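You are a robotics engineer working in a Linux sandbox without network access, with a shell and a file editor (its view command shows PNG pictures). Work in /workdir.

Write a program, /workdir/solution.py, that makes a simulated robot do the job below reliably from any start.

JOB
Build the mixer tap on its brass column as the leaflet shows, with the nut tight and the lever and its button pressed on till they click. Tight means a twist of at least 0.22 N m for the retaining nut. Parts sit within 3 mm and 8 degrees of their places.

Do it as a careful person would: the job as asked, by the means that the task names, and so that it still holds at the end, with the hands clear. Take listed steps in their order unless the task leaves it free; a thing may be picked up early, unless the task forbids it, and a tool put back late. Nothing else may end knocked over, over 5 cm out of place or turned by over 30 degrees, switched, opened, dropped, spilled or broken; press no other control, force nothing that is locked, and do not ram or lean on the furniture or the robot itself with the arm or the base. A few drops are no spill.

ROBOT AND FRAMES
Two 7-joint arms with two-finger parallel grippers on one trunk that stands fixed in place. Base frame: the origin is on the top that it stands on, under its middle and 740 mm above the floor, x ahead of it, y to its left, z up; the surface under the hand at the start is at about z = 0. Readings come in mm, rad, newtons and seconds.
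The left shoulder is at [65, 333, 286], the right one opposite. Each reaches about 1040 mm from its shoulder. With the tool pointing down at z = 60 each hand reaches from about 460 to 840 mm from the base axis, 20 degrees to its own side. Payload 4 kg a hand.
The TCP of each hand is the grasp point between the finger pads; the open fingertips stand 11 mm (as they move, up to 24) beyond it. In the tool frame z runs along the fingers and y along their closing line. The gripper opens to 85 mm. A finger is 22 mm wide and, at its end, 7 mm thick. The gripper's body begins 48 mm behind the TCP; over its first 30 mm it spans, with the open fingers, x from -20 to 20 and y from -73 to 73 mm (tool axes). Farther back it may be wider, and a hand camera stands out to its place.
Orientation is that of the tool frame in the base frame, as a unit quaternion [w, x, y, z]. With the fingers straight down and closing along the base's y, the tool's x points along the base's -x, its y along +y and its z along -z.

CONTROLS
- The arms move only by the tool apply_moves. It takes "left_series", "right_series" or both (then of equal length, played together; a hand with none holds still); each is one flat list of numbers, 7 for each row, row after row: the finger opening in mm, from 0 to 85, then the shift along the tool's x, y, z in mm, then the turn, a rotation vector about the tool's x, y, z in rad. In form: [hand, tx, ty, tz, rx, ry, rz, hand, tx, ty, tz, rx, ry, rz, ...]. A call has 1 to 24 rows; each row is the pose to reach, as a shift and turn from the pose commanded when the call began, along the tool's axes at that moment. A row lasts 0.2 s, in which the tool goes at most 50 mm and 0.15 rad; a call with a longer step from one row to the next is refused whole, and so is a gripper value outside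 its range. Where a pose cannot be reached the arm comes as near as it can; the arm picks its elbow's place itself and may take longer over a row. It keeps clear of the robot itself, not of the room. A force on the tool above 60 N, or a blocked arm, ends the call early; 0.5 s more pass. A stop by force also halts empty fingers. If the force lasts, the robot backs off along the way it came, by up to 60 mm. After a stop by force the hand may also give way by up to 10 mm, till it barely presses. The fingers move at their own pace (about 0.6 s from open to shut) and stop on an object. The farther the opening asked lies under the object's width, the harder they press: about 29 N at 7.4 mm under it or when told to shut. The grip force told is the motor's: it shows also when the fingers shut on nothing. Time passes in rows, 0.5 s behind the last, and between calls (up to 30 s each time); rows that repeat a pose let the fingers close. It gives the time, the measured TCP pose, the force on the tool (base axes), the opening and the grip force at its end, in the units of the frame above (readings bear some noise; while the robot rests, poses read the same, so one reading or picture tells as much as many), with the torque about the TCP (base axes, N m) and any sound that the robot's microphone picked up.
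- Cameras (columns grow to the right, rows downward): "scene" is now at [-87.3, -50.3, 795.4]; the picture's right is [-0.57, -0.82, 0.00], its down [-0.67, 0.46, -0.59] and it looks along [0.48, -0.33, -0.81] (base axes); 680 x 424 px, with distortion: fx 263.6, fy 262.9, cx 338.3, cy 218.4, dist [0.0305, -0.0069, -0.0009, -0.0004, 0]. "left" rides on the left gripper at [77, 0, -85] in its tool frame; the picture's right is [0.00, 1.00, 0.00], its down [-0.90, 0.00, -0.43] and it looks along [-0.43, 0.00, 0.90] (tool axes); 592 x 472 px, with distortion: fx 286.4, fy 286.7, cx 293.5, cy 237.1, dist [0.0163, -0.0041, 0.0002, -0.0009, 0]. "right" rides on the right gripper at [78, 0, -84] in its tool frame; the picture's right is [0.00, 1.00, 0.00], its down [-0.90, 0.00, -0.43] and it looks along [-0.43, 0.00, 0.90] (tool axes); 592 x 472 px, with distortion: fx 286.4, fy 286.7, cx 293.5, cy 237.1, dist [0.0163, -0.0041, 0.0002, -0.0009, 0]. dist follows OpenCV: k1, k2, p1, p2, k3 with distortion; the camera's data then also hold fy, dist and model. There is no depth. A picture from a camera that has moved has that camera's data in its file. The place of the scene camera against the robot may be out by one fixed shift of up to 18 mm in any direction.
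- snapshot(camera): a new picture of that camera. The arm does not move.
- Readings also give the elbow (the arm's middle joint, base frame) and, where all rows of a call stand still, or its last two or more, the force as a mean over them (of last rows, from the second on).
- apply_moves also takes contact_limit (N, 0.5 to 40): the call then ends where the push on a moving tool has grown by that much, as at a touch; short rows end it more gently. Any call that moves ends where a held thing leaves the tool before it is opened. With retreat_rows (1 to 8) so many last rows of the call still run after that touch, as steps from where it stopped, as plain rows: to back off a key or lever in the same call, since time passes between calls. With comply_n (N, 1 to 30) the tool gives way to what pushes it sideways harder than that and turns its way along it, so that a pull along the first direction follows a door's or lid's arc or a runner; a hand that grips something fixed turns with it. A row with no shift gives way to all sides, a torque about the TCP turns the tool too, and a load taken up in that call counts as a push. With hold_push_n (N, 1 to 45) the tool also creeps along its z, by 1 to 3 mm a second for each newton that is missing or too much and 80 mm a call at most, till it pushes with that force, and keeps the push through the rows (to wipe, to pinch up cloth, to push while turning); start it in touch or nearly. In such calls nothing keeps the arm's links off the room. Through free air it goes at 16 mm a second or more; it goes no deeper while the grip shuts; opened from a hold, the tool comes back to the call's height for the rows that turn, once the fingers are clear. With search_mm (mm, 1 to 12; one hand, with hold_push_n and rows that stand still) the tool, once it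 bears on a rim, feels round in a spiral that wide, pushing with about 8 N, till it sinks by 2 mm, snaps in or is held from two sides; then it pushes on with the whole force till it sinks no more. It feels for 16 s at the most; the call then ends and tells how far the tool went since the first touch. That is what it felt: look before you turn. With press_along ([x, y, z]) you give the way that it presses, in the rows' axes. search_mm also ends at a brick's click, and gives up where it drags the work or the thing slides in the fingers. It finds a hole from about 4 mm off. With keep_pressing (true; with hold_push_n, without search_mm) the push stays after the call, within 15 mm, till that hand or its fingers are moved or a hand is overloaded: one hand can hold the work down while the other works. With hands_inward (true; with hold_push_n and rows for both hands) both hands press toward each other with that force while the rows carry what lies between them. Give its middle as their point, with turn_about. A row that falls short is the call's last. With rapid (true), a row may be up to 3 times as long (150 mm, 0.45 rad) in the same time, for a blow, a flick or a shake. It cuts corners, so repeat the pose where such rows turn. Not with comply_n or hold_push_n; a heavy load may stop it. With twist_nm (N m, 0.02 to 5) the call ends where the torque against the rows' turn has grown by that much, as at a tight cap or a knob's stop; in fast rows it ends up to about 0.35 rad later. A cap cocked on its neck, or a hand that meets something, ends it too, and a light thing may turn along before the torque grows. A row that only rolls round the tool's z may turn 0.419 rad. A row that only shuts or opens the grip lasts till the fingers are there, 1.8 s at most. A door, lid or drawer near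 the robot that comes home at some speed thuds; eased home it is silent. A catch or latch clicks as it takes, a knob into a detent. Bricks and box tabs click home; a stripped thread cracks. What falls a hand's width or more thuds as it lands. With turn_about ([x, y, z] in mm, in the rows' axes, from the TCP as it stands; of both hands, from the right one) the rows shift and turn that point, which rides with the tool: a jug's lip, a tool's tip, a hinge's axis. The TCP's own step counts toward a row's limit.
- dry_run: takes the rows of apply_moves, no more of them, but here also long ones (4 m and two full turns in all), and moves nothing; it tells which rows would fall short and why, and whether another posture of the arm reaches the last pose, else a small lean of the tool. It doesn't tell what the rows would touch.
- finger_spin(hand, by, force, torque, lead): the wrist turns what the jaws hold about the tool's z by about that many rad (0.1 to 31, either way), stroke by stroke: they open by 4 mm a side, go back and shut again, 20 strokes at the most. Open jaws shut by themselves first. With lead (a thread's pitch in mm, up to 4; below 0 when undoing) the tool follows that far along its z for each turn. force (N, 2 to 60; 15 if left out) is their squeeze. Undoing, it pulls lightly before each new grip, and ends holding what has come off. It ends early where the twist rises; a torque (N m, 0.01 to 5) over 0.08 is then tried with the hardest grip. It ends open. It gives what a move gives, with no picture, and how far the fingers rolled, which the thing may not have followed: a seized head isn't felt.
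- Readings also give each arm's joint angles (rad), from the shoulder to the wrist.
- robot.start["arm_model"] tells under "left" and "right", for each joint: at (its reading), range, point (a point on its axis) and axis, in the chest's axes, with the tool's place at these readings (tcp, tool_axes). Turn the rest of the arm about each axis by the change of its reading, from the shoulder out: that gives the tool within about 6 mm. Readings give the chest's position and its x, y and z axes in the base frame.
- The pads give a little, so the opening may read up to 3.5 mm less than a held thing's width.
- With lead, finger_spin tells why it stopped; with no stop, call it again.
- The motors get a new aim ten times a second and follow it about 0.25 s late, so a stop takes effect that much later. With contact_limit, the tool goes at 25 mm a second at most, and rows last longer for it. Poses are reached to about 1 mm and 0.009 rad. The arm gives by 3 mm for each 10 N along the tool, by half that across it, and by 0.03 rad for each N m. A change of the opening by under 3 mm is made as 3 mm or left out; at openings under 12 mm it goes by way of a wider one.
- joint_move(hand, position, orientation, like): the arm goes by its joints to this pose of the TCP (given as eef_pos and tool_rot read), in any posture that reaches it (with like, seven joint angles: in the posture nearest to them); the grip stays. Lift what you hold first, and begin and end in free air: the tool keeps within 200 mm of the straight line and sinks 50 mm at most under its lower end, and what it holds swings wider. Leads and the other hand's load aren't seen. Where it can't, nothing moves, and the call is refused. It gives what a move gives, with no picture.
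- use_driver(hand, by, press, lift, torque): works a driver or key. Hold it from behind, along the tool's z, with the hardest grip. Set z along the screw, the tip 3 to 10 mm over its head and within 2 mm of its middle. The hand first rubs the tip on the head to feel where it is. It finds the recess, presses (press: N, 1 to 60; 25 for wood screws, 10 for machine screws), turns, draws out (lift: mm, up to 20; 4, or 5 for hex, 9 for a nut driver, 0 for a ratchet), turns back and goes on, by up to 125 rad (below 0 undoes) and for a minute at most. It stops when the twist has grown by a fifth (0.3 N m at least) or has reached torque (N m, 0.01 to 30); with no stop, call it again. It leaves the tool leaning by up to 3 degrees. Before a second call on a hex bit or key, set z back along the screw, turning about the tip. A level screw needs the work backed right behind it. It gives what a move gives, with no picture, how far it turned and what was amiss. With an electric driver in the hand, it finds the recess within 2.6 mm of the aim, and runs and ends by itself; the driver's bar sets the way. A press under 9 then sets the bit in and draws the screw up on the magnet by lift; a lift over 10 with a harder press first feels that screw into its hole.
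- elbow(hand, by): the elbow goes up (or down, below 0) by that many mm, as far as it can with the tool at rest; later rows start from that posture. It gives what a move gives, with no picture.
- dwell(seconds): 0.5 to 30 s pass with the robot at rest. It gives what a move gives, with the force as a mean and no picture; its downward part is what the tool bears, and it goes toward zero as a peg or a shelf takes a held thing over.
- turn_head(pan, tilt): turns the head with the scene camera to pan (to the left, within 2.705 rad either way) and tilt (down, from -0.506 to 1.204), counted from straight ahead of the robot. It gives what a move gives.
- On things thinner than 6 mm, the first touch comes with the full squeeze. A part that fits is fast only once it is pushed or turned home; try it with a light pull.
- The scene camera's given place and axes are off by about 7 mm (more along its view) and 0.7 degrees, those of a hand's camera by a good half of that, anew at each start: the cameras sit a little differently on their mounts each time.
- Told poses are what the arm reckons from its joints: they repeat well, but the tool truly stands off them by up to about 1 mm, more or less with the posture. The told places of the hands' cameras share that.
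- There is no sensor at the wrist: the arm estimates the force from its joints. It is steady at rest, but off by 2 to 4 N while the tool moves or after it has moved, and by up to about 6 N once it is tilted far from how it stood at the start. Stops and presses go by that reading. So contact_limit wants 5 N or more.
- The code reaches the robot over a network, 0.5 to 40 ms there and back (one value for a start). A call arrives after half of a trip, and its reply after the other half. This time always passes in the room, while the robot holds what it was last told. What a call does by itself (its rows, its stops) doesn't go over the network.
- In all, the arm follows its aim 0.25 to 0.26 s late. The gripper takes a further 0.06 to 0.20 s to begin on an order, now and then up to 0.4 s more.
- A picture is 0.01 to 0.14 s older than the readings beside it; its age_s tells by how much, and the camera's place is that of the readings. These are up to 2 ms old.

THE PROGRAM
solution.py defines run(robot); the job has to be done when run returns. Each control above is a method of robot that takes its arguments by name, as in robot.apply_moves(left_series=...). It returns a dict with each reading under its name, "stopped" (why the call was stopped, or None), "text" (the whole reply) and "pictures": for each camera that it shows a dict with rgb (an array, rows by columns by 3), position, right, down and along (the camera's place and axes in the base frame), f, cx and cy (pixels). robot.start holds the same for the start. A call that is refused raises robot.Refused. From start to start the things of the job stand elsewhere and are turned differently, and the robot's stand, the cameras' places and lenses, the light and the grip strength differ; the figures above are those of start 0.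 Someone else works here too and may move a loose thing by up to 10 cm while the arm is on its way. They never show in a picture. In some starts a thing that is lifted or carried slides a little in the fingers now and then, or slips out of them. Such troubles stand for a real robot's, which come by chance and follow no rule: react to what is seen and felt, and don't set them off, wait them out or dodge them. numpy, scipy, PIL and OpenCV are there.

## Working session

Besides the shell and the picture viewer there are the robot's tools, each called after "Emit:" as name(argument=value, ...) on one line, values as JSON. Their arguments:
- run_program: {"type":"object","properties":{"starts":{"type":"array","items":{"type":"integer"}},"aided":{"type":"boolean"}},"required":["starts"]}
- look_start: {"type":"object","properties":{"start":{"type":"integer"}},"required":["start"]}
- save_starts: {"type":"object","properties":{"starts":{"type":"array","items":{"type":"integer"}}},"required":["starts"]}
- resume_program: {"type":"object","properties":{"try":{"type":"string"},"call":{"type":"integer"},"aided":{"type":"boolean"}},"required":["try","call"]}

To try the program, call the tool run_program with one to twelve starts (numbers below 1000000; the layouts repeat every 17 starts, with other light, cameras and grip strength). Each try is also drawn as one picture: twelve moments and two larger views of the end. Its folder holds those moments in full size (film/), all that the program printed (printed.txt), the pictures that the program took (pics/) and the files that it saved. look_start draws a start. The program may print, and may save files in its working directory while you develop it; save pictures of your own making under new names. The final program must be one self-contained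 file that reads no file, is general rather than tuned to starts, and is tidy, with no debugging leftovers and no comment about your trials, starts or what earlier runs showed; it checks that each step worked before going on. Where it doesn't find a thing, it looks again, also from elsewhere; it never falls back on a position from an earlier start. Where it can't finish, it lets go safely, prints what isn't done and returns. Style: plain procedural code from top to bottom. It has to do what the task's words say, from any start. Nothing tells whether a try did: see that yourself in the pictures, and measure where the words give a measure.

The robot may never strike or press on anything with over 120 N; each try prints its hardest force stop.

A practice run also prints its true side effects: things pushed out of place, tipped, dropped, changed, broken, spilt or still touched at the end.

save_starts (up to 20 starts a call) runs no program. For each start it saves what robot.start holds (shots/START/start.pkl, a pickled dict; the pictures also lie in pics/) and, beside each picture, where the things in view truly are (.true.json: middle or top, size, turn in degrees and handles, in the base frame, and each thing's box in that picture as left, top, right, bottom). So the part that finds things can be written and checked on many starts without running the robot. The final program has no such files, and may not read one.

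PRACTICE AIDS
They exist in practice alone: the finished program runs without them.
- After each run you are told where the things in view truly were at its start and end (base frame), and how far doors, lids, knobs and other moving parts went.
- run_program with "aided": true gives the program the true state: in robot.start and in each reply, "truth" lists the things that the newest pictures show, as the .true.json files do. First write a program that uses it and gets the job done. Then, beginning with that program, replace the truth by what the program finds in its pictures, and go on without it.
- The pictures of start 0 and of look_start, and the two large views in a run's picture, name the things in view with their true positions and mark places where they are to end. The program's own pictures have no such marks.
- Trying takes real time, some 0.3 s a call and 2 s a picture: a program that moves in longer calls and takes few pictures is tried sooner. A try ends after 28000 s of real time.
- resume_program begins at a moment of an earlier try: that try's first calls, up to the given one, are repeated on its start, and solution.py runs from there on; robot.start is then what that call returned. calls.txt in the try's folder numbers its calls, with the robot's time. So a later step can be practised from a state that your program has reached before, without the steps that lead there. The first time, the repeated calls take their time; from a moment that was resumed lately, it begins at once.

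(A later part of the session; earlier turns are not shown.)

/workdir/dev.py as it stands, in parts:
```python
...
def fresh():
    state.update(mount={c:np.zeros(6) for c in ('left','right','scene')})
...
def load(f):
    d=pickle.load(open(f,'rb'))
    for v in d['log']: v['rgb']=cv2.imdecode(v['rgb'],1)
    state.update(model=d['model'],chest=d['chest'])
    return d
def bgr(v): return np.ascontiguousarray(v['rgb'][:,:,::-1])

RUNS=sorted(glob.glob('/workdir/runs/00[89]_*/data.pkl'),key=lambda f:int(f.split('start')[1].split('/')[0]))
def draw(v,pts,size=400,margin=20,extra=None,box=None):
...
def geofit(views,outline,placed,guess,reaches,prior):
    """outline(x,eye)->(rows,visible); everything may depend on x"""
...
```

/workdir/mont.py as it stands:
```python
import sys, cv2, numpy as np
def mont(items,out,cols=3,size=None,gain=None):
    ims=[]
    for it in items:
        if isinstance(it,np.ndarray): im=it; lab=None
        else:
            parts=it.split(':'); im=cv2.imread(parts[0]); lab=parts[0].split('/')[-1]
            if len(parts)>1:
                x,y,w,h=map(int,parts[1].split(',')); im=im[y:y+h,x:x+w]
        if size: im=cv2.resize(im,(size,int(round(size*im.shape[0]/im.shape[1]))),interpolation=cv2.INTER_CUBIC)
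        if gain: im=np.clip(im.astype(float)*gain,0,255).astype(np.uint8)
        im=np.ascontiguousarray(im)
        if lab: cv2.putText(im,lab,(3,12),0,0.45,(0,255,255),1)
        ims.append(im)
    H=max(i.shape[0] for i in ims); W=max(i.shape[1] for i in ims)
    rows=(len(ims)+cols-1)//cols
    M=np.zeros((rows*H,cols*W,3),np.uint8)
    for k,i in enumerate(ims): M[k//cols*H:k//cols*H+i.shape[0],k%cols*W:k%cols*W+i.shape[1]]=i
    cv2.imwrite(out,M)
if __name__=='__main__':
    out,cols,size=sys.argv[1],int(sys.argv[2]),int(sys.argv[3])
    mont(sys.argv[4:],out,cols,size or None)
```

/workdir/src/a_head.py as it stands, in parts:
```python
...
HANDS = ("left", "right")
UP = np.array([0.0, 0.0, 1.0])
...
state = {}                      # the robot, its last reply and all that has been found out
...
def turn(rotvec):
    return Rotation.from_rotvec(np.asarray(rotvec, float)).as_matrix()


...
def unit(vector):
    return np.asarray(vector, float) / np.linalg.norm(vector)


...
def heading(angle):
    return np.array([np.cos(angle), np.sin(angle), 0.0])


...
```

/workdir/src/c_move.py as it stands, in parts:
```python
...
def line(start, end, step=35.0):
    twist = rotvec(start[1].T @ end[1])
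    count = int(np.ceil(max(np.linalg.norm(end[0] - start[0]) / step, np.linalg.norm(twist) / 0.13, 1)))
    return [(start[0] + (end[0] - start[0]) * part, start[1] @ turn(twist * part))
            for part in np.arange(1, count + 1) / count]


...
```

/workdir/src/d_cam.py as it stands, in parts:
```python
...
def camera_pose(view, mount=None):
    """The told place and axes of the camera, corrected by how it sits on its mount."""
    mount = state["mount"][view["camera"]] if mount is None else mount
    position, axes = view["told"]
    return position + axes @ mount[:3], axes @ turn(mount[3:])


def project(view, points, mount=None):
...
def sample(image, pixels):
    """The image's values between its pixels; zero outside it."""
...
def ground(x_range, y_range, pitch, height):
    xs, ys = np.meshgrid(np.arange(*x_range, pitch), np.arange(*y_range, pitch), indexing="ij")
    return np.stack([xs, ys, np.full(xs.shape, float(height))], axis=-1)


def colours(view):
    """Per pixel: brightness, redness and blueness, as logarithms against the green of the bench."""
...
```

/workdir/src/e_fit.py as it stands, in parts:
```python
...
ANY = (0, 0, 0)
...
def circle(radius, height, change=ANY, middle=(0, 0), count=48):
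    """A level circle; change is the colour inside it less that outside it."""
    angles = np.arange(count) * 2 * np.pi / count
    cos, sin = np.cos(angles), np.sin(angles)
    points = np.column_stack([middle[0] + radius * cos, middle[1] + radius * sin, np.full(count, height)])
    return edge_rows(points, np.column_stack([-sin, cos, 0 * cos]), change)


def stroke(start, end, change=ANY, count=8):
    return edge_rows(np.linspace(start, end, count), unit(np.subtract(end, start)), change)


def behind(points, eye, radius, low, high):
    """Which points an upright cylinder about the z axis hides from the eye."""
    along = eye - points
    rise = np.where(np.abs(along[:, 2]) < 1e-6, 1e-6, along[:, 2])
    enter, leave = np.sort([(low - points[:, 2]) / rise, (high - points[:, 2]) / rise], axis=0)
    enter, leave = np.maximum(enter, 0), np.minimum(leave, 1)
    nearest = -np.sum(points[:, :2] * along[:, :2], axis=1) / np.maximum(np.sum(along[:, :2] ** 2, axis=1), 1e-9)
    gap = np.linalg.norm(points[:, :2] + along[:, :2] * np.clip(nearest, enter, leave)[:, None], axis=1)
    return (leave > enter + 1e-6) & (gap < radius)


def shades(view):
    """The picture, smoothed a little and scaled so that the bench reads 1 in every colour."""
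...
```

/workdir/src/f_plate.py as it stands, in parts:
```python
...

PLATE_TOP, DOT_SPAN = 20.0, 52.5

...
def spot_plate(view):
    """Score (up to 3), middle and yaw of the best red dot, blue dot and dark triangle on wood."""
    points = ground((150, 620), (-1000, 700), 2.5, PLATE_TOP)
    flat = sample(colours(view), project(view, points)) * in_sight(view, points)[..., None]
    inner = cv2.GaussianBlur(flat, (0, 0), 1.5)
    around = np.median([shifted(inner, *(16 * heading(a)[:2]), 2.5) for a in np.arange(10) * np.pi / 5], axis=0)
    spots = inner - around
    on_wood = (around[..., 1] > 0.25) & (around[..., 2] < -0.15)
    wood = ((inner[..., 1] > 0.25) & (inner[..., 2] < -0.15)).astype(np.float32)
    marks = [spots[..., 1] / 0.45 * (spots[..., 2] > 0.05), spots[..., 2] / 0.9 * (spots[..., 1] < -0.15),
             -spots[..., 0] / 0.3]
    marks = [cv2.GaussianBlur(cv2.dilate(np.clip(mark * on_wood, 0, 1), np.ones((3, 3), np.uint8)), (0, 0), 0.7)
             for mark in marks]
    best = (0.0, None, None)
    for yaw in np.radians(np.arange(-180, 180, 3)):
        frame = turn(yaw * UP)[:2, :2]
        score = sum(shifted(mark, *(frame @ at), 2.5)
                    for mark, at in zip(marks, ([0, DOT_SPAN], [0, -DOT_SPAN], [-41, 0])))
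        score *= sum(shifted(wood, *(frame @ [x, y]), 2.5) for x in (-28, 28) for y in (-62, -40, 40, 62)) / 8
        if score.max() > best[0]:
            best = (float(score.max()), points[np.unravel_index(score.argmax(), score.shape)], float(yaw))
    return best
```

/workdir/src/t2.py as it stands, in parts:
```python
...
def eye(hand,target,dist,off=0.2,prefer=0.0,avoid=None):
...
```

View /workdir/v/a.png

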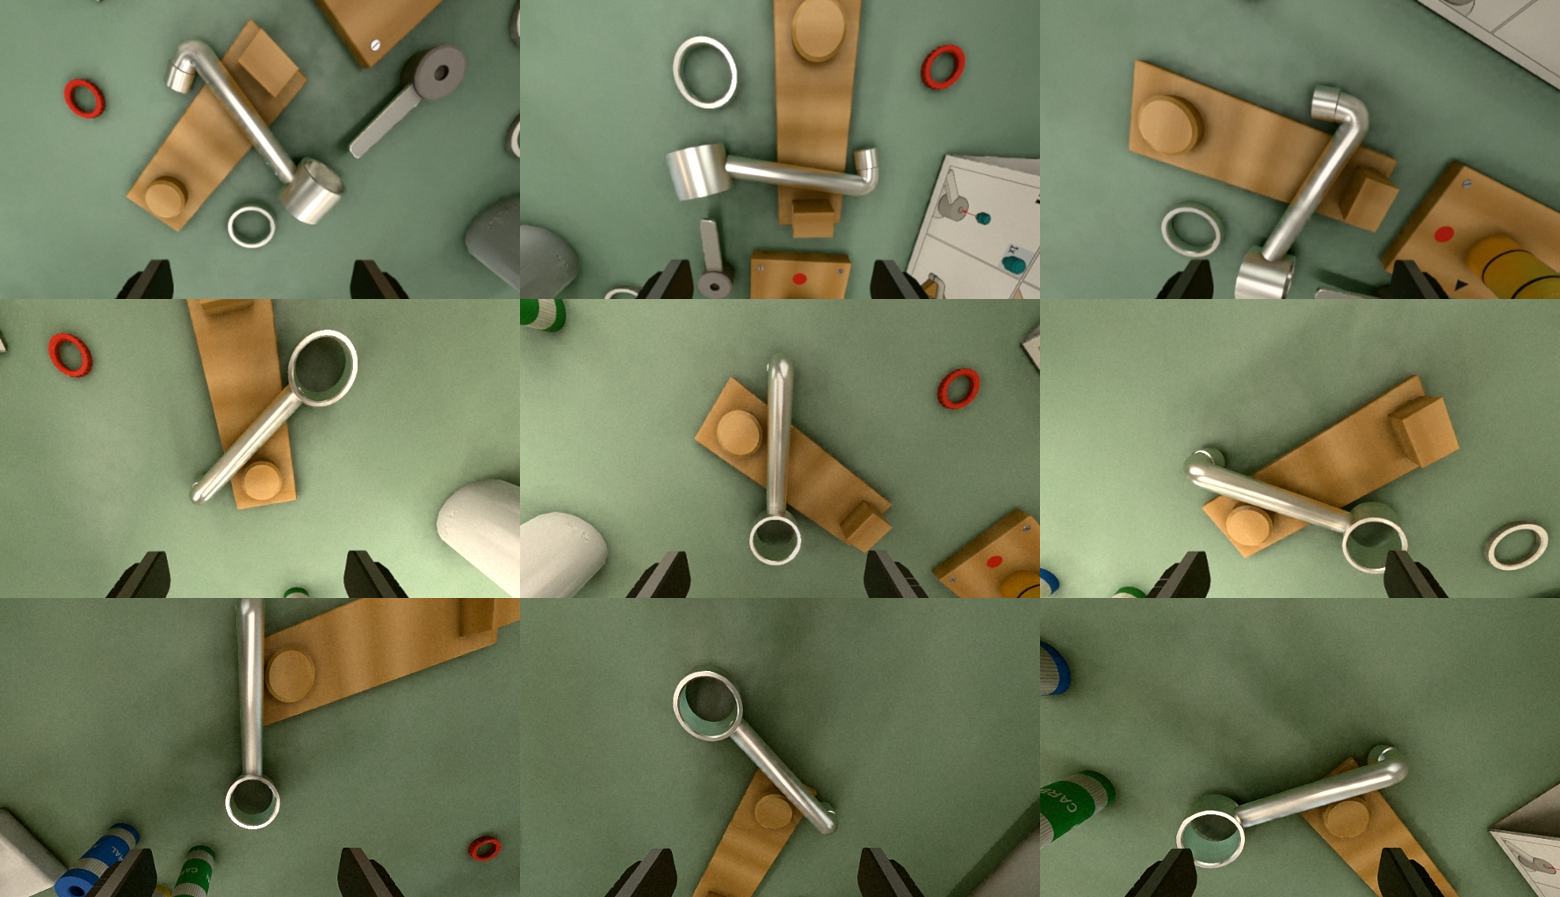

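```bash
cd /workdir && python3 - <<'E'
import re
s=open('src/f_plate.py').read()
s=s.replace("PLATE_TOP, DOT_SPAN = 20.0, 52.5","PLATE_TOP, DOT_SPAN = 20.0, 54.0").replace("[-41, 0]","[-42, 0]")
s+='''

def plate_outline(eye):
    """The dots, the triangle and the screws, in the plate's frame."""
    corners = [(-51.45, 0, 0), (-37.56, -7.2, 0), (-37.56, 7.2, 0)]
    rows = [circle(8.75, 0, (0, -1, -0.2), (0, DOT_SPAN), 24), circle(8.75, 0, (-1, -0.3, 0.8), (0, -DOT_SPAN), 24)]
    rows += [stroke(corners[i], corners[i - 2], (-1, -0.6, -0.2))[2:-2] for i in range(3)]
    rows += [circle(3.66, 0.7, (0, 0.4, 1), (x, y), 12) for x in (-48, 48) for y in (-68, 68)]
    rows = np.vstack(rows)
    return rows[~behind(rows[:, :3], eye, 25, 0, 82)]


def fit_plate(views, middle, yaw):
    """The plate's middle and yaw, the camera's mount, and the share of the marks' edges that were met."""
    def placed(numbers, view):
        return np.array([numbers[0], numbers[1], PLATE_TOP]), turn(numbers[2] * UP), numbers[3:]

    numbers, met = fit(views, plate_outline, placed, [middle[0], middle[1], yaw, 0, 0, 0, 0, 0, 0],
                       (12, 8, 5, 3, 2), [300, 300, 30, 15, 15, 15, 0.06, 0.06, 0.06])
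    return np.array([numbers[0], numbers[1], 0.0]), numbers[2], numbers[3:], met
'''
open('src/f_plate.py','w').write(s)
E
cat > t_cal2.py <<'E'
exec(open('dev.py').read())
CAL={}
for i,f in enumerate(RUNS):
    d=load(f); fresh(); state.pop('bench',None); CAL[i]={}
    for h in HANDS:
        views=[v for v in d['log'] if v['tag']=='cal' and v['camera']==h]
        if not views: continue
        t=time.time()
        sp=[spot_plate(v) for v in views[:4]]
        m=np.mean([s[1] for s in sp],0)
        c,yaw,mount,met=fit_plate(views,m,sp[0][2])
        CAL[i][h]=(c,yaw,mount)
        print(i,h[0],c[:2],np.degrees(yaw).round(1),mount[:3],np.degrees(mount[3:]),round(met,2),round(time.time()-t,1))
pickle.dump(CAL,open('cal.pkl','wb'))
E
python3 t_cal2.py
python3 - <<'E'
exec(open('dev.py').read())
for i,f in enumerate(RUNS):
    d=pickle.load(open(f,'rb'))
    t=d['truth']['swivel spout'][0]; r=d['truth']['spout rest'][0]
    print(i,t['centre'],t['yaw'],t['tilt'],t['foot_top_z'],'rest',r['centre'],r['yaw'],'col',d['col'][:2])
E
```

```text
0 r [ 384.5  -383.86] 0.1 [-0.93 -1.54  0.01] [ 0.2  -0.28 -0.18] 1.0 0.6
1 l [334.19 114.6 ] 0.1 [-2.54 -5.44  0.63] [-0.32  0.58 -0.38] 0.93 0.7
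1 r [335.59 115.3 ] 0.1 [ 3.96 -0.13 -4.28] [ 0.11 -0.17  0.32] 0.94 0.6
2 l [ 384.53 -135.33] 0.0 [ 1.59  0.23 -1.9 ] [ 0.16 -0.27  0.22] 0.99 0.6
2 r [ 386.71 -135.77] 0.3 [ 0.93 -1.89 -6.79] [-0.58  0.29  0.02] 0.94 0.6
3 r [ 386.18 -483.84] -0.2 [0.39 0.8  4.78] [-0.06 -0.12  0.48] 0.94 0.6
4 l [384.87 -36.77] -0.1 [0.16 0.26 2.88] [ 0.24  0.3  -0.1 ] 0.98 0.6
4 r [386.77 -35.08] 0.0 [ 0.53  1.35 -3.69] [ 0.13  0.47 -0.34] 0.98 0.6
5 r [ 384.02 -435.7 ] 0.2 [3.66 1.77 2.95] [-0.44  0.63  0.01] 0.98 0.6
6 l [385.38  65.41] 0.2 [ 3.37  0.24 -5.7 ] [-0.3   0.11 -0.32] 0.98 0.6
6 r [384.26  65.98] 0.0 [-2.01  2.28 -5.14] [0.04 0.29 0.34] 0.99 0.6
7 l [384.65  65.62] 0.1 [ 5.58  0.74 -5.06] [-0.08 -0.09  0.02] 0.98 0.6
7 r [383.53  64.81] 0.1 [ 2.23 -3.31  9.43] [ 0.36 -0.28 -0.05] 0.99 0.6
8 r [ 383.63 -435.2 ] -0.0 [-0.37 -2.34  3.23] [0.1  0.4  0.19] 0.92 0.6
9 r [ 384.45 -535.54] -0.1 [-2.77 -2.87 -3.97] [-0.04  0.29  0.54] 0.95 0.6
10 r [ 385.49 -386.43] -0.1 [ 1.07  1.1  -4.64] [ 0.19  0.33 -0.05] 0.99 0.6
11 l [385.9   64.34] -0.1 [ 3.14 -2.74  5.56] [ 0.09 -0.2   0.42] 0.95 0.6
11 r [383.64  64.45] -0.0 [-2.97 -0.03  0.83] [ 0.11 -0.05 -0.11] 0.96 0.6
12 l [384.27 -34.94] -0.0 [ 0.64 -0.02 -3.73] [ 0.31  0.37 -0.16] 0.98 0.6
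12 r [384.91 -36.35] -0.1 [-0.71  3.19  2.97] [-0.52  0.48  0.  ] 0.98 0.6
13 r [ 385.48 -435.87] 0.0 [-2.1   1.76  0.79] [-0.3  -0.13  0.41] 0.98 0.6
14 r [ 385.46 -536.66] -0.1 [ 2.07  2.46 10.36] [-0.04  0.2   0.13] 0.99 0.6
15 r [ 383.8  -385.11] 0.2 [2.39 1.67 2.96] [ 0.17  0.04 -0.11] 0.88 0.6
16 l [384.78 -35.63] -0.1 [-0.22  5.56 -2.49] [-0.72 -0.32  0.1 ] 0.96 0.6
16 r [385.51 -36.67] 0.0 [ 4.03 -0.01  1.2 ] [0.06 0.05 0.13] 0.97 0.6
0 [353.0, -198.0, 25.0] 74.0 77 [-23.0, 73.0] rest [382.0, -153.0, 23.0] 4.0 col [ 402.5 -402.5]
1 [163.0, 144.0, 28.0] 63.0 13 [-33.0, 89.0] rest [345.0, 388.0, 23.0] 0.0 col [335.  107.5]
2 [308.0, 196.0, 28.0] 128.0 13 [-33.0, 89.0] rest [315.0, 172.0, 23.0] 3.0 col [ 377.5 -155. ]
3 [426.0, -245.0, 32.0] -160.0 9 [-22.0, 86.0] rest [410.0, -219.0, 23.0] -15.0 col [ 382.5 -482.5]
4 [331.0, 266.0, 36.0] -109.0 18 [-33.0, 104.0] rest [400.0, 224.0, 23.0] -4.0 col [385.  -47.5]
5 [410.0, 0.0, 28.0] 65.0 13 [-33.0, 89.0] rest [425.0, -119.0, 23.0] -6.0 col [ 392.5 -457.5]
6 [218.0, 446.0, 29.0] 125.0 17 [-37.0, 94.0] rest [395.0, 337.0, 23.0] 0.0 col [382.5  65. ]
7 [240.0, 280.0, 28.0] 86.0 13 [-33.0, 89.0] rest [395.0, 338.0, 23.0] 0.0 col [382.5  62.5]
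8 [471.0, -146.0, 36.0] 104.0 18 [-33.0, 104.0] rest [421.0, -138.0, 23.0] 14.0 col [ 392.5 -427.5]
9 [447.0, -168.0, 28.0] -149.0 13 [-33.0, 89.0] rest [386.0, -239.0, 23.0] 4.0 col [ 387.5 -537.5]
10 [400.0, -157.0, 28.0] 88.0 13 [-33.0, 89.0] rest [411.0, -152.0, 23.0] -8.0 col [ 380. -405.]
11 [256.0, 472.0, 28.0] 119.0 13 [-33.0, 89.0] rest [395.0, 337.0, 23.0] 0.0 col [385.  70.]
12 [237.0, 32.0, 28.0] -51.0 13 [-33.0, 89.0] rest [395.0, 237.0, 23.0] 0.0 col [385.  -37.5]
13 [235.0, -156.0, 28.0] -87.0 13 [-33.0, 89.0] rest [395.0, -163.0, 23.0] 0.0 col [ 377.5 -432.5]
14 [330.0, -172.0, 32.0] 32.0 9 [-22.0, 86.0] rest [377.0, -276.0, 23.0] -27.0 col [ 417.5 -525. ]
15 [358.0, 13.0, 28.0] -1.0 13 [-33.0, 89.0] rest [417.0, -100.0, 23.0] 10.0 col [ 415.  -392.5]
16 [271.0, 356.0, 28.0] 36.0 13 [-33.0, 89.0] rest [395.0, 237.0, 23.0] 0.0 col [390.  -52.5]
```

```bash
cd /workdir && cat >> dev.py <<'E'

import os
CAL=pickle.load(open('/workdir/cal.pkl','rb'))
_cache={}
def layout(i):
    if i not in _cache: _cache[i]=load(RUNS[i])
    d=_cache[i]; fresh(); state.pop('bench',None); state.update(model=d['model'],chest=d['chest'])
    state['column']={}
    for h,(c,yaw,m) in CAL[i].items(): state['mount'][h]=m; state['column'][h]=c; state['front']=yaw+np.pi
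    for v in d['log']: 
        if v['tag'] in('cal','survey'): colours(v)
    return d
def seen_truth(d,v,name):
    ts=[t for t in (v['truth'] or []) if t['name']==name] or d['truth'][name]
    return min(ts,key=lambda t:np.linalg.norm(project(v,np.array(t['centre']))-[293,190]))
def crop(v,c,r,size=300,gain=1):
    px=project(v,np.array(c,float)); k=size/(2*r*286/np.linalg.norm(camera_pose(v)[0]-c)); M=np.array([[k,0,size/2-k*px[0]],[0,k,size/2-k*px[1]]])
    return cv2.warpAffine(np.clip(shades(v)[:,:,::-1]*[100,120,100]*gain,0,255).astype(np.uint8),M,(size,size),flags=cv2.INTER_CUBIC)
E
python3 - <<'E'
exec(open('dev.py').read())
# sharpness ranking
for name,r in (('mixer cartridge',50),):
    ims=[]
    for i in range(17):
        d=layout(i)
        for v in [v for v in d['log'] if v['tag']==name]:
            t=seen_truth(d,v,name); im=crop(v,t['centre'],r,220); cv2.putText(im,f"{i} {t['yaw']}",(3,14),0,0.5,(255,255,255),1); ims.append(im)
    mont(ims,'v/a.png',7)
E
```

```text
(no output)
```

View /workdir/v/a.png

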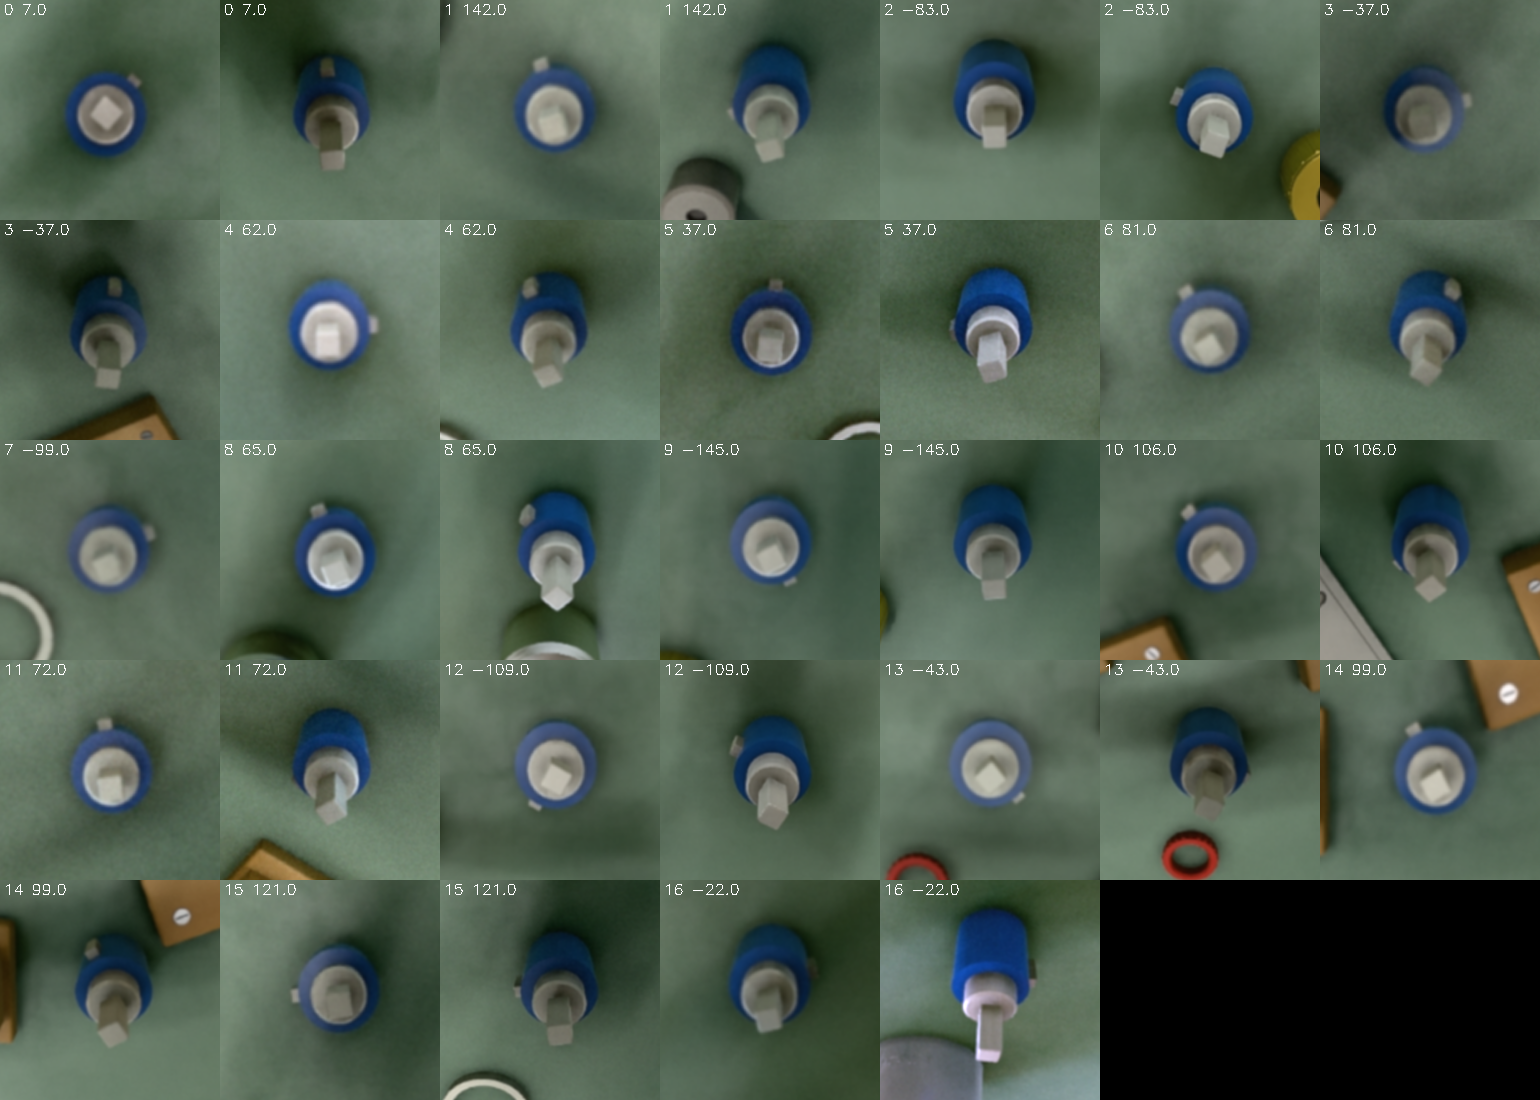

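```bash
cd /workdir && python3 - <<'E'
exec(open('dev.py').read())
ims=[]
for name,r in (('foot ring',38),('glide ring',38),('cover dome',48),('tap lever',45)):
    for i in (0,2,5,8,10,13,16):
        d=layout(i)
        v=[v for v in d['log'] if v['tag']==name][-1]
        t=seen_truth(d,v,name); c=np.array(t['centre'])
        if name=='tap lever': c=c+37*heading(np.radians(t['yaw']+90))
        im=crop(v,c,r,220); cv2.putText(im,f"{i}",(3,14),0,0.5,(255,255,255),1); ims.append(im)
mont(ims,'v/a.png',7)
E
```

```text
(no output)
```

View /workdir/v/a.png

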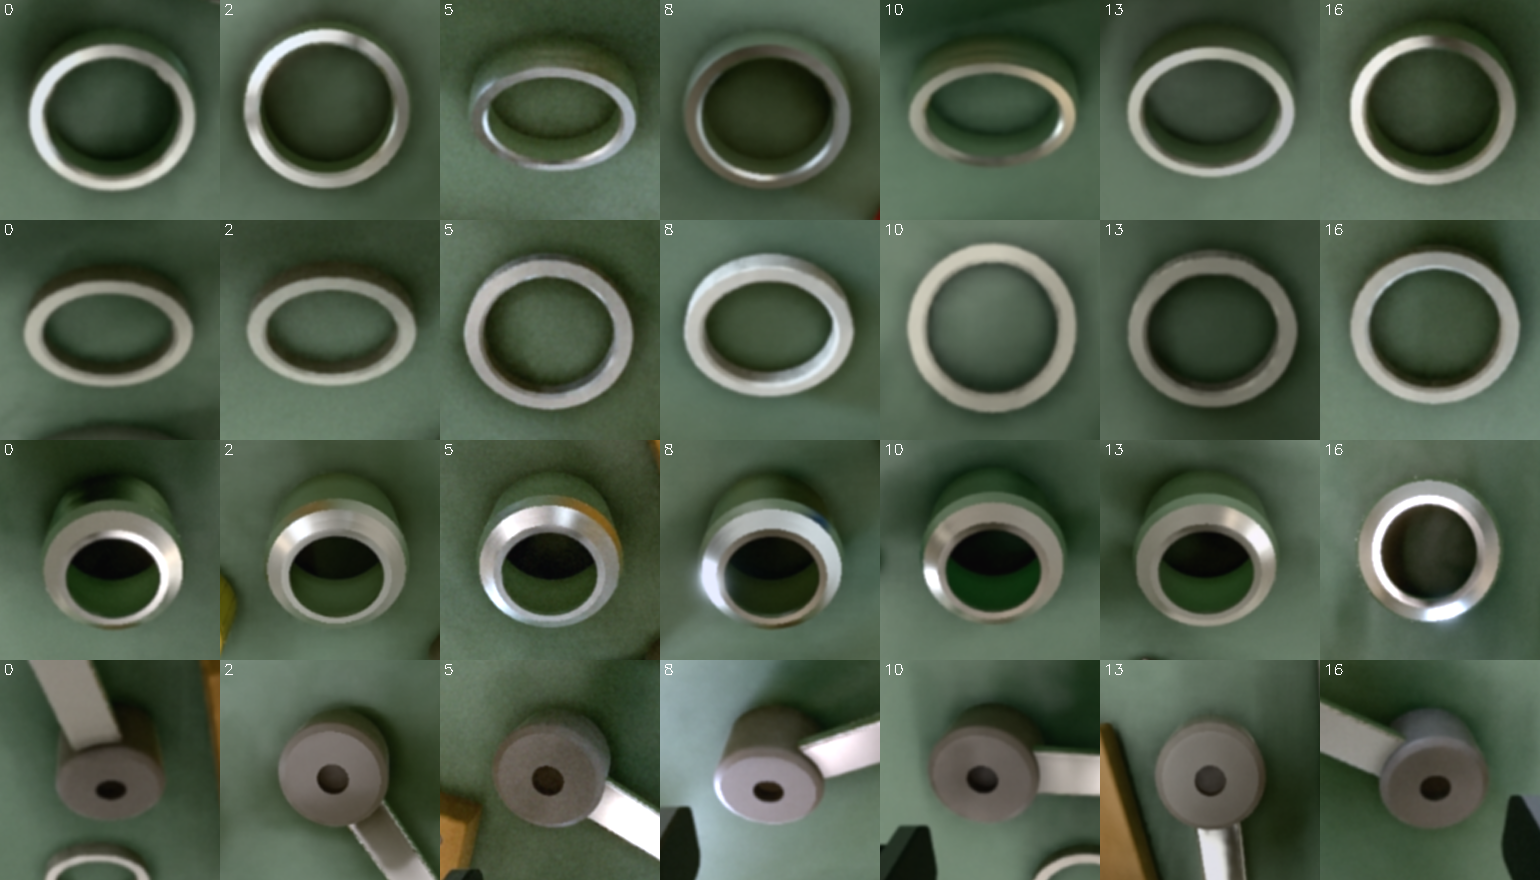

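```bash
cd /workdir && cat > t_geo2.py <<'E'
exec(open('dev.py').read())
B,D=(1,0.6,1),(-1,-0.6,-1)
M={'foot ring':[(22,12,D),(28,11,B)],'glide ring':[(22,8,D),(28,8,B)],
'retaining nut':[(11.5,30,(-1,-0.7,0)),(25,29,(1,0.3,-0.3))],'limiter ring':[(11.5,9,(-1,0.3,0)),(16.5,9,(1,-0.5,-0.3))],
'cover dome':[(18,43,D),(27,37,B)],'tap lever':[(6,34,D),(20,33,(1,0,1))],'cover button':[(9,14,(-1,0,0.6))],
'mixer cartridge':[(17,34,(-1,-0.5,1)),(11,46,(1,0.6,0))]}
for name,cs in M.items():
    G=[]
    for i in range(17):
        d=layout(i)
        vs=[v for v in d['log'] if v['tag']==name]
        for k in range(0,len(vs)-1,2):
            views=vs[k:k+2]
            t=seen_truth(d,views[1],name); c=np.array(t['centre'])
            if np.linalg.norm(c-seen_truth(d,views[0],name)['centre'])>3: continue
            if name=='tap lever': c=c+37*heading(np.radians(t['yaw']+90))
            if name=='mixer cartridge': c=c+2*heading(np.radians(t['yaw']+90))
            def outline(x,eye):
                rows=np.vstack([circle(x[2+2*j],x[3+2*j],cs[j][2]) for j in range(len(cs))]); return rows,np.ones(len(rows),bool)
            x,q,E=geofit(views,outline,lambda x,v:(np.array([x[0],x[1],0]),np.eye(3),None),[c[0],c[1]]+[a for cc in cs for a in cc[:2]],(6,4,2),[5,5]+[2,1.5]*len(cs))
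            G.append(np.r_[x[:2]-c[:2],x[2:],q])
    G=np.array(G); print(name,len(G),'med',np.median(G,0),'sd',G.std(0))
E
python3 t_geo2.py
```

```text
foot ring 17 med [-0.13 -0.26 22.74 10.41 27.62 11.68  0.23] sd [1.02 0.87 0.27 0.64 0.21 1.64 0.07]
glide ring 27 med [-0.42 -0.38 22.47  6.51 28.42  7.56  0.16] sd [0.82 0.96 0.11 0.63 0.13 0.65 0.06]
retaining nut 16 med [-0.29 -0.93 12.38 29.26 25.64 29.71  0.23] sd [1.09 1.18 0.11 0.66 0.18 0.68 0.08]
limiter ring 15 med [-0.53 -0.09 11.9   7.55 16.98  7.98  0.16] sd [0.66 0.9  0.26 1.05 0.15 1.04 0.07]
cover dome 14 med [-0.36 -0.3  18.38 42.89 27.45 38.88  0.14] sd [1.35 1.21 0.11 0.62 0.29 1.56 0.08]
tap lever 17 med [ 0.02 -0.32  5.81 28.1  20.56 27.12  0.14] sd [0.95 1.12 0.09 0.59 1.26 2.62 0.08]
cover button 16 med [-0.46 -0.59  9.1  13.13  0.13] sd [1.12 0.89 0.09 0.66 0.07]
mixer cartridge 16 med [ 0.62 -0.72 17.61 35.43 11.69 46.53  0.16] sd [1.05 0.93 0.07 0.61 0.08 0.48 0.06]
```

```bash
cd /workdir && python3 - <<'E'
exec(open('dev.py').read())
d=layout(0)
vs=[v for v in d['log'] if v['tag']=='swivel spout']
ims=[]
for v in vs[:2]:
    # rectify on plane z=25
    P=ground((230,480),(-280,-120),0.33,25)
    im=sample(bgr(v),project(v,P)); ims.append(np.ascontiguousarray(im.transpose(1,0,2)[::-1]))
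mont(ims,'v/a.png',2)
E
```

```text
(no output)
```

View /workdir/v/a.png

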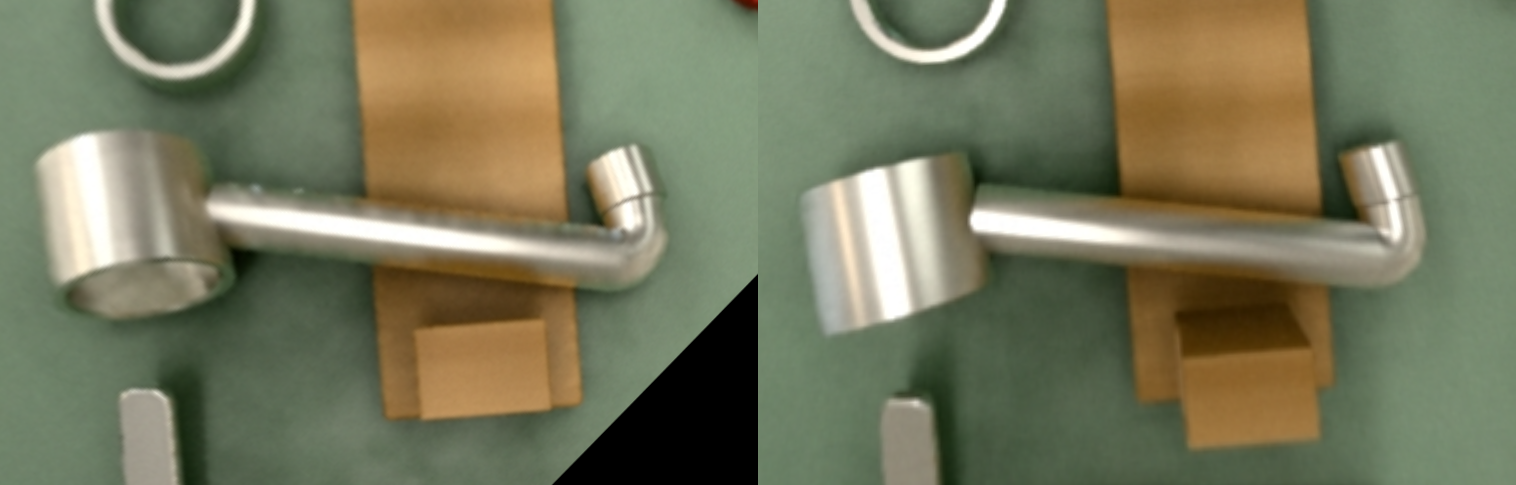

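```bash
cd /workdir && python3 - <<'E'
s=open('src/e_fit.py').read()
s=s.replace('''def behind(''','''def flanks(eye, start, end, radius, change=ANY, count=8):
    """The two outer edges of a round bar as the eye sees them; change is the bar's colour less that beside it."""
    start, end = np.array(start, float), np.array(end, float)
    along = unit(end - start)
    toward = eye - start - along * ((eye - start) @ along)
    near = min(radius / max(np.linalg.norm(toward), 1e-9), 1.0)
    toward = unit(toward + 1e-9)
    forth, aside = radius * near * toward, radius * np.sqrt(1 - near ** 2) * np.cross(along, toward)
    return np.vstack([stroke(start + forth + aside, end + forth + aside, change, count),
                      stroke(end + forth - aside, start + forth - aside, change, count)])


def behind(''')
open('src/e_fit.py','w').write(s)
E
cat > t_geo3.py <<'E'
exec(open('dev.py').read())
B,D=(1,0.4,1),(-1,-0.4,-1)
def spose(t):
    yaw=np.radians(t['yaw']-90); A=turn(yaw*UP)@turn([0,np.radians(t['tilt']),0])
    return np.array(t['centre'])-A@[73,0,39.5],A
G=[];ims=[]
for i in range(1,17):
    d=layout(i)
    views=[v for v in d['log'] if v['tag']=='swivel spout']
    p,A=spose(d['truth']['swivel spout'][0])
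    def outline(x,eye):
        H,R,r,z0,z1,rt,x1=x[6:]
        rows=np.vstack([circle(R,H,B),circle(r,H,D),flanks(eye,(40,0,z0),(140,0,z1),rt,B,20)])
        return rows,np.ones(len(rows),bool)
    pl=lambda x,v:(p+x[:3],A@turn(x[3:6]),None)
    x,q,E=geofit(views,outline,pl,[0,0,0,0,0,0,46,26.5,22.5,28,62,10,160],(8,6,4,2),[.5,.5,.5,.005,.005,.005]+[3]*7)
    print(i,x[:3],np.degrees(x[3:6]),x[6:],round(q,2)); G.append(x)
    v=views[0]; P,AA,_=pl(x,v); ims.append(draw(v,P+outline(x,AA.T@(camera_pose(v)[0]-P))[0][:,:3]@AA.T,380))
print(np.median(G,0))
mont(ims[:8],'v/a.png',4)
E
python3 t_geo3.py
```

```text
1 [-0.59 -0.93 -0.09] [-0.29 -0.73  0.68] [ 41.05  27.14  23.02  24.23  62.28   9.78 160.  ] 0.31
2 [-1.34 -0.7   0.05] [-0.14  0.02 -0.53] [ 40.39  26.99  23.32  25.01  64.62  10.05 160.  ] 0.25
3 [ 1.21  0.77 -0.12] [-0.38  0.35 -2.38] [ 41.25  26.97  23.15  24.17  72.5    7.77 160.  ] 0.23
4 [-1.08  0.14 -0.17] [-0.47 -2.11  0.94] [ 38.89  26.9   23.11  13.3   66.24   8.32 160.  ] 0.41
5 [-1.27 -0.59  0.  ] [0.3  0.7  0.37] [ 41.34  26.86  23.36  26.4   67.14  10.08 160.  ] 0.24
6 [-0.19  4.95 -0.09] [11.25 -3.61  1.27] [ 36.43  27.06  22.85  15.8   46.74   8.   160.  ] 0.24
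7 [-0.8   0.33 -0.04] [-0.33 -0.07 -0.35] [ 40.88  27.22  23.1   28.09  56.59   9.27 160.  ] 0.23
8 [-0.83  0.42  0.07] [ 1.   -1.   -0.12] [ 39.04  27.19  23.05  27.53  63.72   9.1  160.  ] 0.32
9 [-1.36 -1.37 -0.16] [0.49 1.65 1.24] [ 41.05  27.02  22.74  18.59  52.32   8.18 160.  ] 0.32
10 [ 0.36 -1.71 -0.16] [ 0.84 -0.01  1.66] [ 41.23  26.9   23.19  24.89  71.2    5.18 160.  ] 0.2
11 [ 1.07  0.81 -0.41] [-0.1   0.03  0.24] [ 39.55  27.16  23.14  24.98  57.17   9.95 160.  ] 0.24
12 [0.12 0.47 0.01] [1.24 0.67 0.94] [ 39.85  27.1   23.13  25.22  66.58   9.22 160.  ] 0.25
13 [0.54 0.18 0.02] [-0.33  0.15 -1.72] [ 41.25  26.83  23.25  17.91  72.03   6.97 160.  ] 0.27
14 [ 0.    1.34 -0.01] [-0.1   0.71 -1.33] [ 39.95  26.98  22.97  31.95  53.23   8.25 160.  ] 0.28
15 [-1.06  0.6  -0.05] [-0.06  0.11 -0.38] [ 41.41  26.82  23.26  10.39  44.37   7.2  160.  ] 0.28
16 [ 0.   -0.53 -0.03] [-0.04 -0.92 -0.75] [ 39.8   27.17  23.09  33.78  63.07   7.72 160.  ] 0.33
[ -0.39   0.25  -0.05  -0.     0.     0.    40.63  27.    23.12  24.94  63.39   8.28 160.  ]
```

View /workdir/v/a.png

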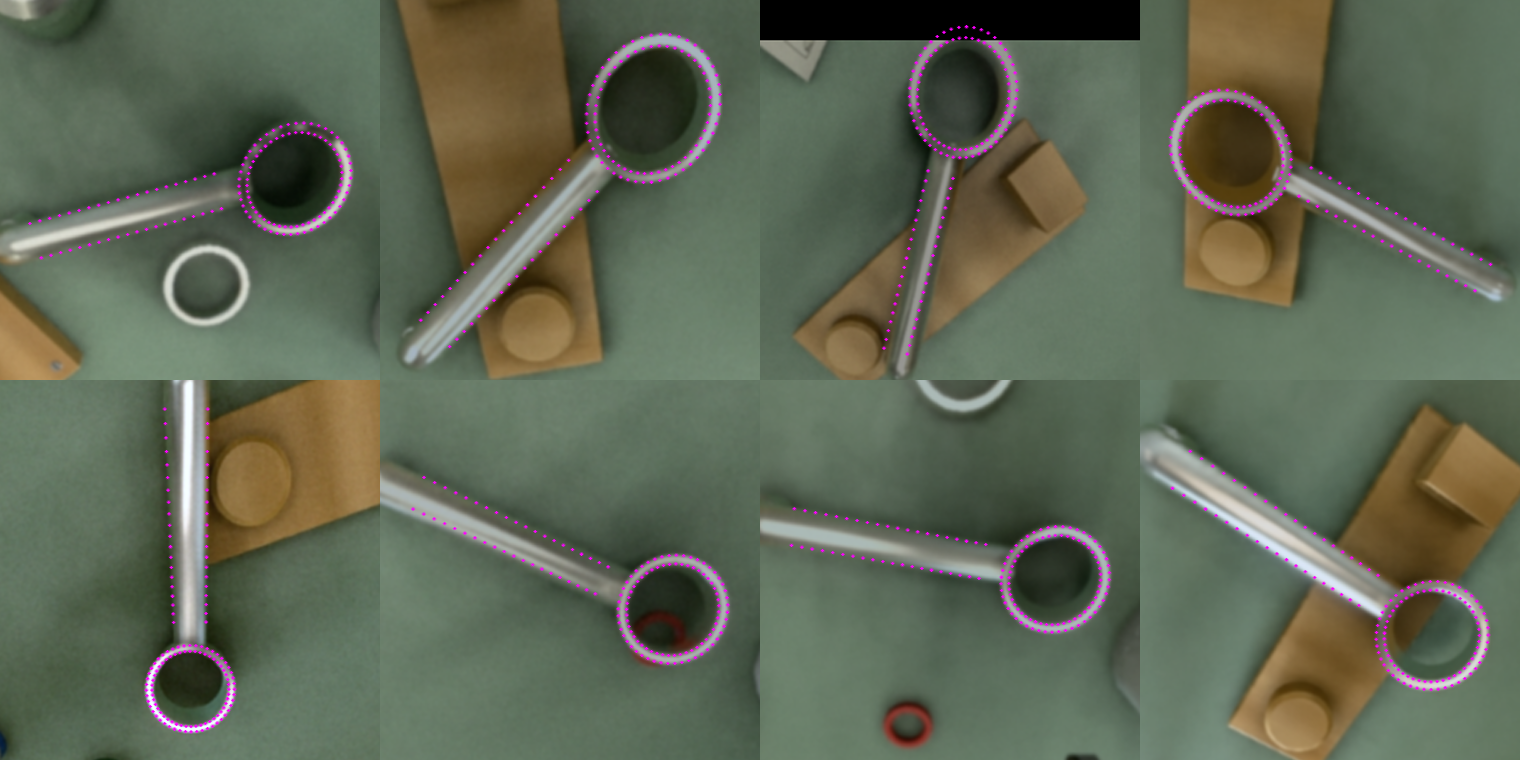

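```bash
cd /workdir && cat > t_map.py <<'E'
exec(open('dev.py').read())
ims=[]
COL={'foot ring':(255,255,0),'glide ring':(255,255,255),'mixer cartridge':(255,80,0),'retaining nut':(0,200,255),'limiter ring':(0,0,255),'cover dome':(180,180,180),'cover button':(200,200,0)}
for i in range(17):
    d=pickle.load(open(RUNS[i],'rb')); c=list(CAL[i].values())[0][0]
    k=0.4; W=520
    im=np.zeros((290,W,3),np.uint8); im[:]=(50,70,50)
    y0=c[1]+600
    P=lambda p:(int((y0-p[1])*k),int((640-p[0])*k))
    def box(cn,sx,sy,yaw,col):
        A=turn(np.radians(yaw)*UP); pts=[np.array(cn)+A@[a*sx/2,b*sy/2,0] for a,b in((1,1),(1,-1),(-1,-1),(-1,1))]
        cv2.polylines(im,[np.array([P(p) for p in pts])],True,col,1)
    box(c,118,155,0,(0,140,200)); cv2.circle(im,P(c),8,(0,200,255),1)
    for s in((60,330),(60,-330),(0,0)): cv2.circle(im,P(s),int(55*k),(100,100,100),-1)
    for n,ts in d['truth'].items():
        for t in ts:
            cn=np.array(t['centre'])
            if n in COL: cv2.circle(im,P(cn),int(t['size'][0]/2*k),COL[n],2)
            elif n=='swivel spout':
                h=heading(np.radians(t['yaw']-90)); cv2.circle(im,P(cn-70*h),11,(255,0,255),2); cv2.line(im,P(cn-45*h),P(cn+90*h),(255,0,255),7)
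            elif n=='tap lever':
                h=heading(np.radians(t['yaw']-90)); cv2.circle(im,P(cn-37*h),8,(150,150,255),2); cv2.line(im,P(cn-17*h),P(cn+58*h),(150,150,255),5)
            else: box(cn,t['size'][0],t['size'][1],t['yaw'],(0,140,200))
    cv2.putText(im,f"{i} y={c[1]:.0f}",(3,14),0,0.5,(255,255,255),1); cv2.rectangle(im,(0,0),(W-1,289),(0,0,0),1); ims.append(im)
mont(ims[:9],'v/map0.png',3); mont(ims[9:],'v/map1.png',3)
E
python3 t_map.py
```

```text
(no output)
```

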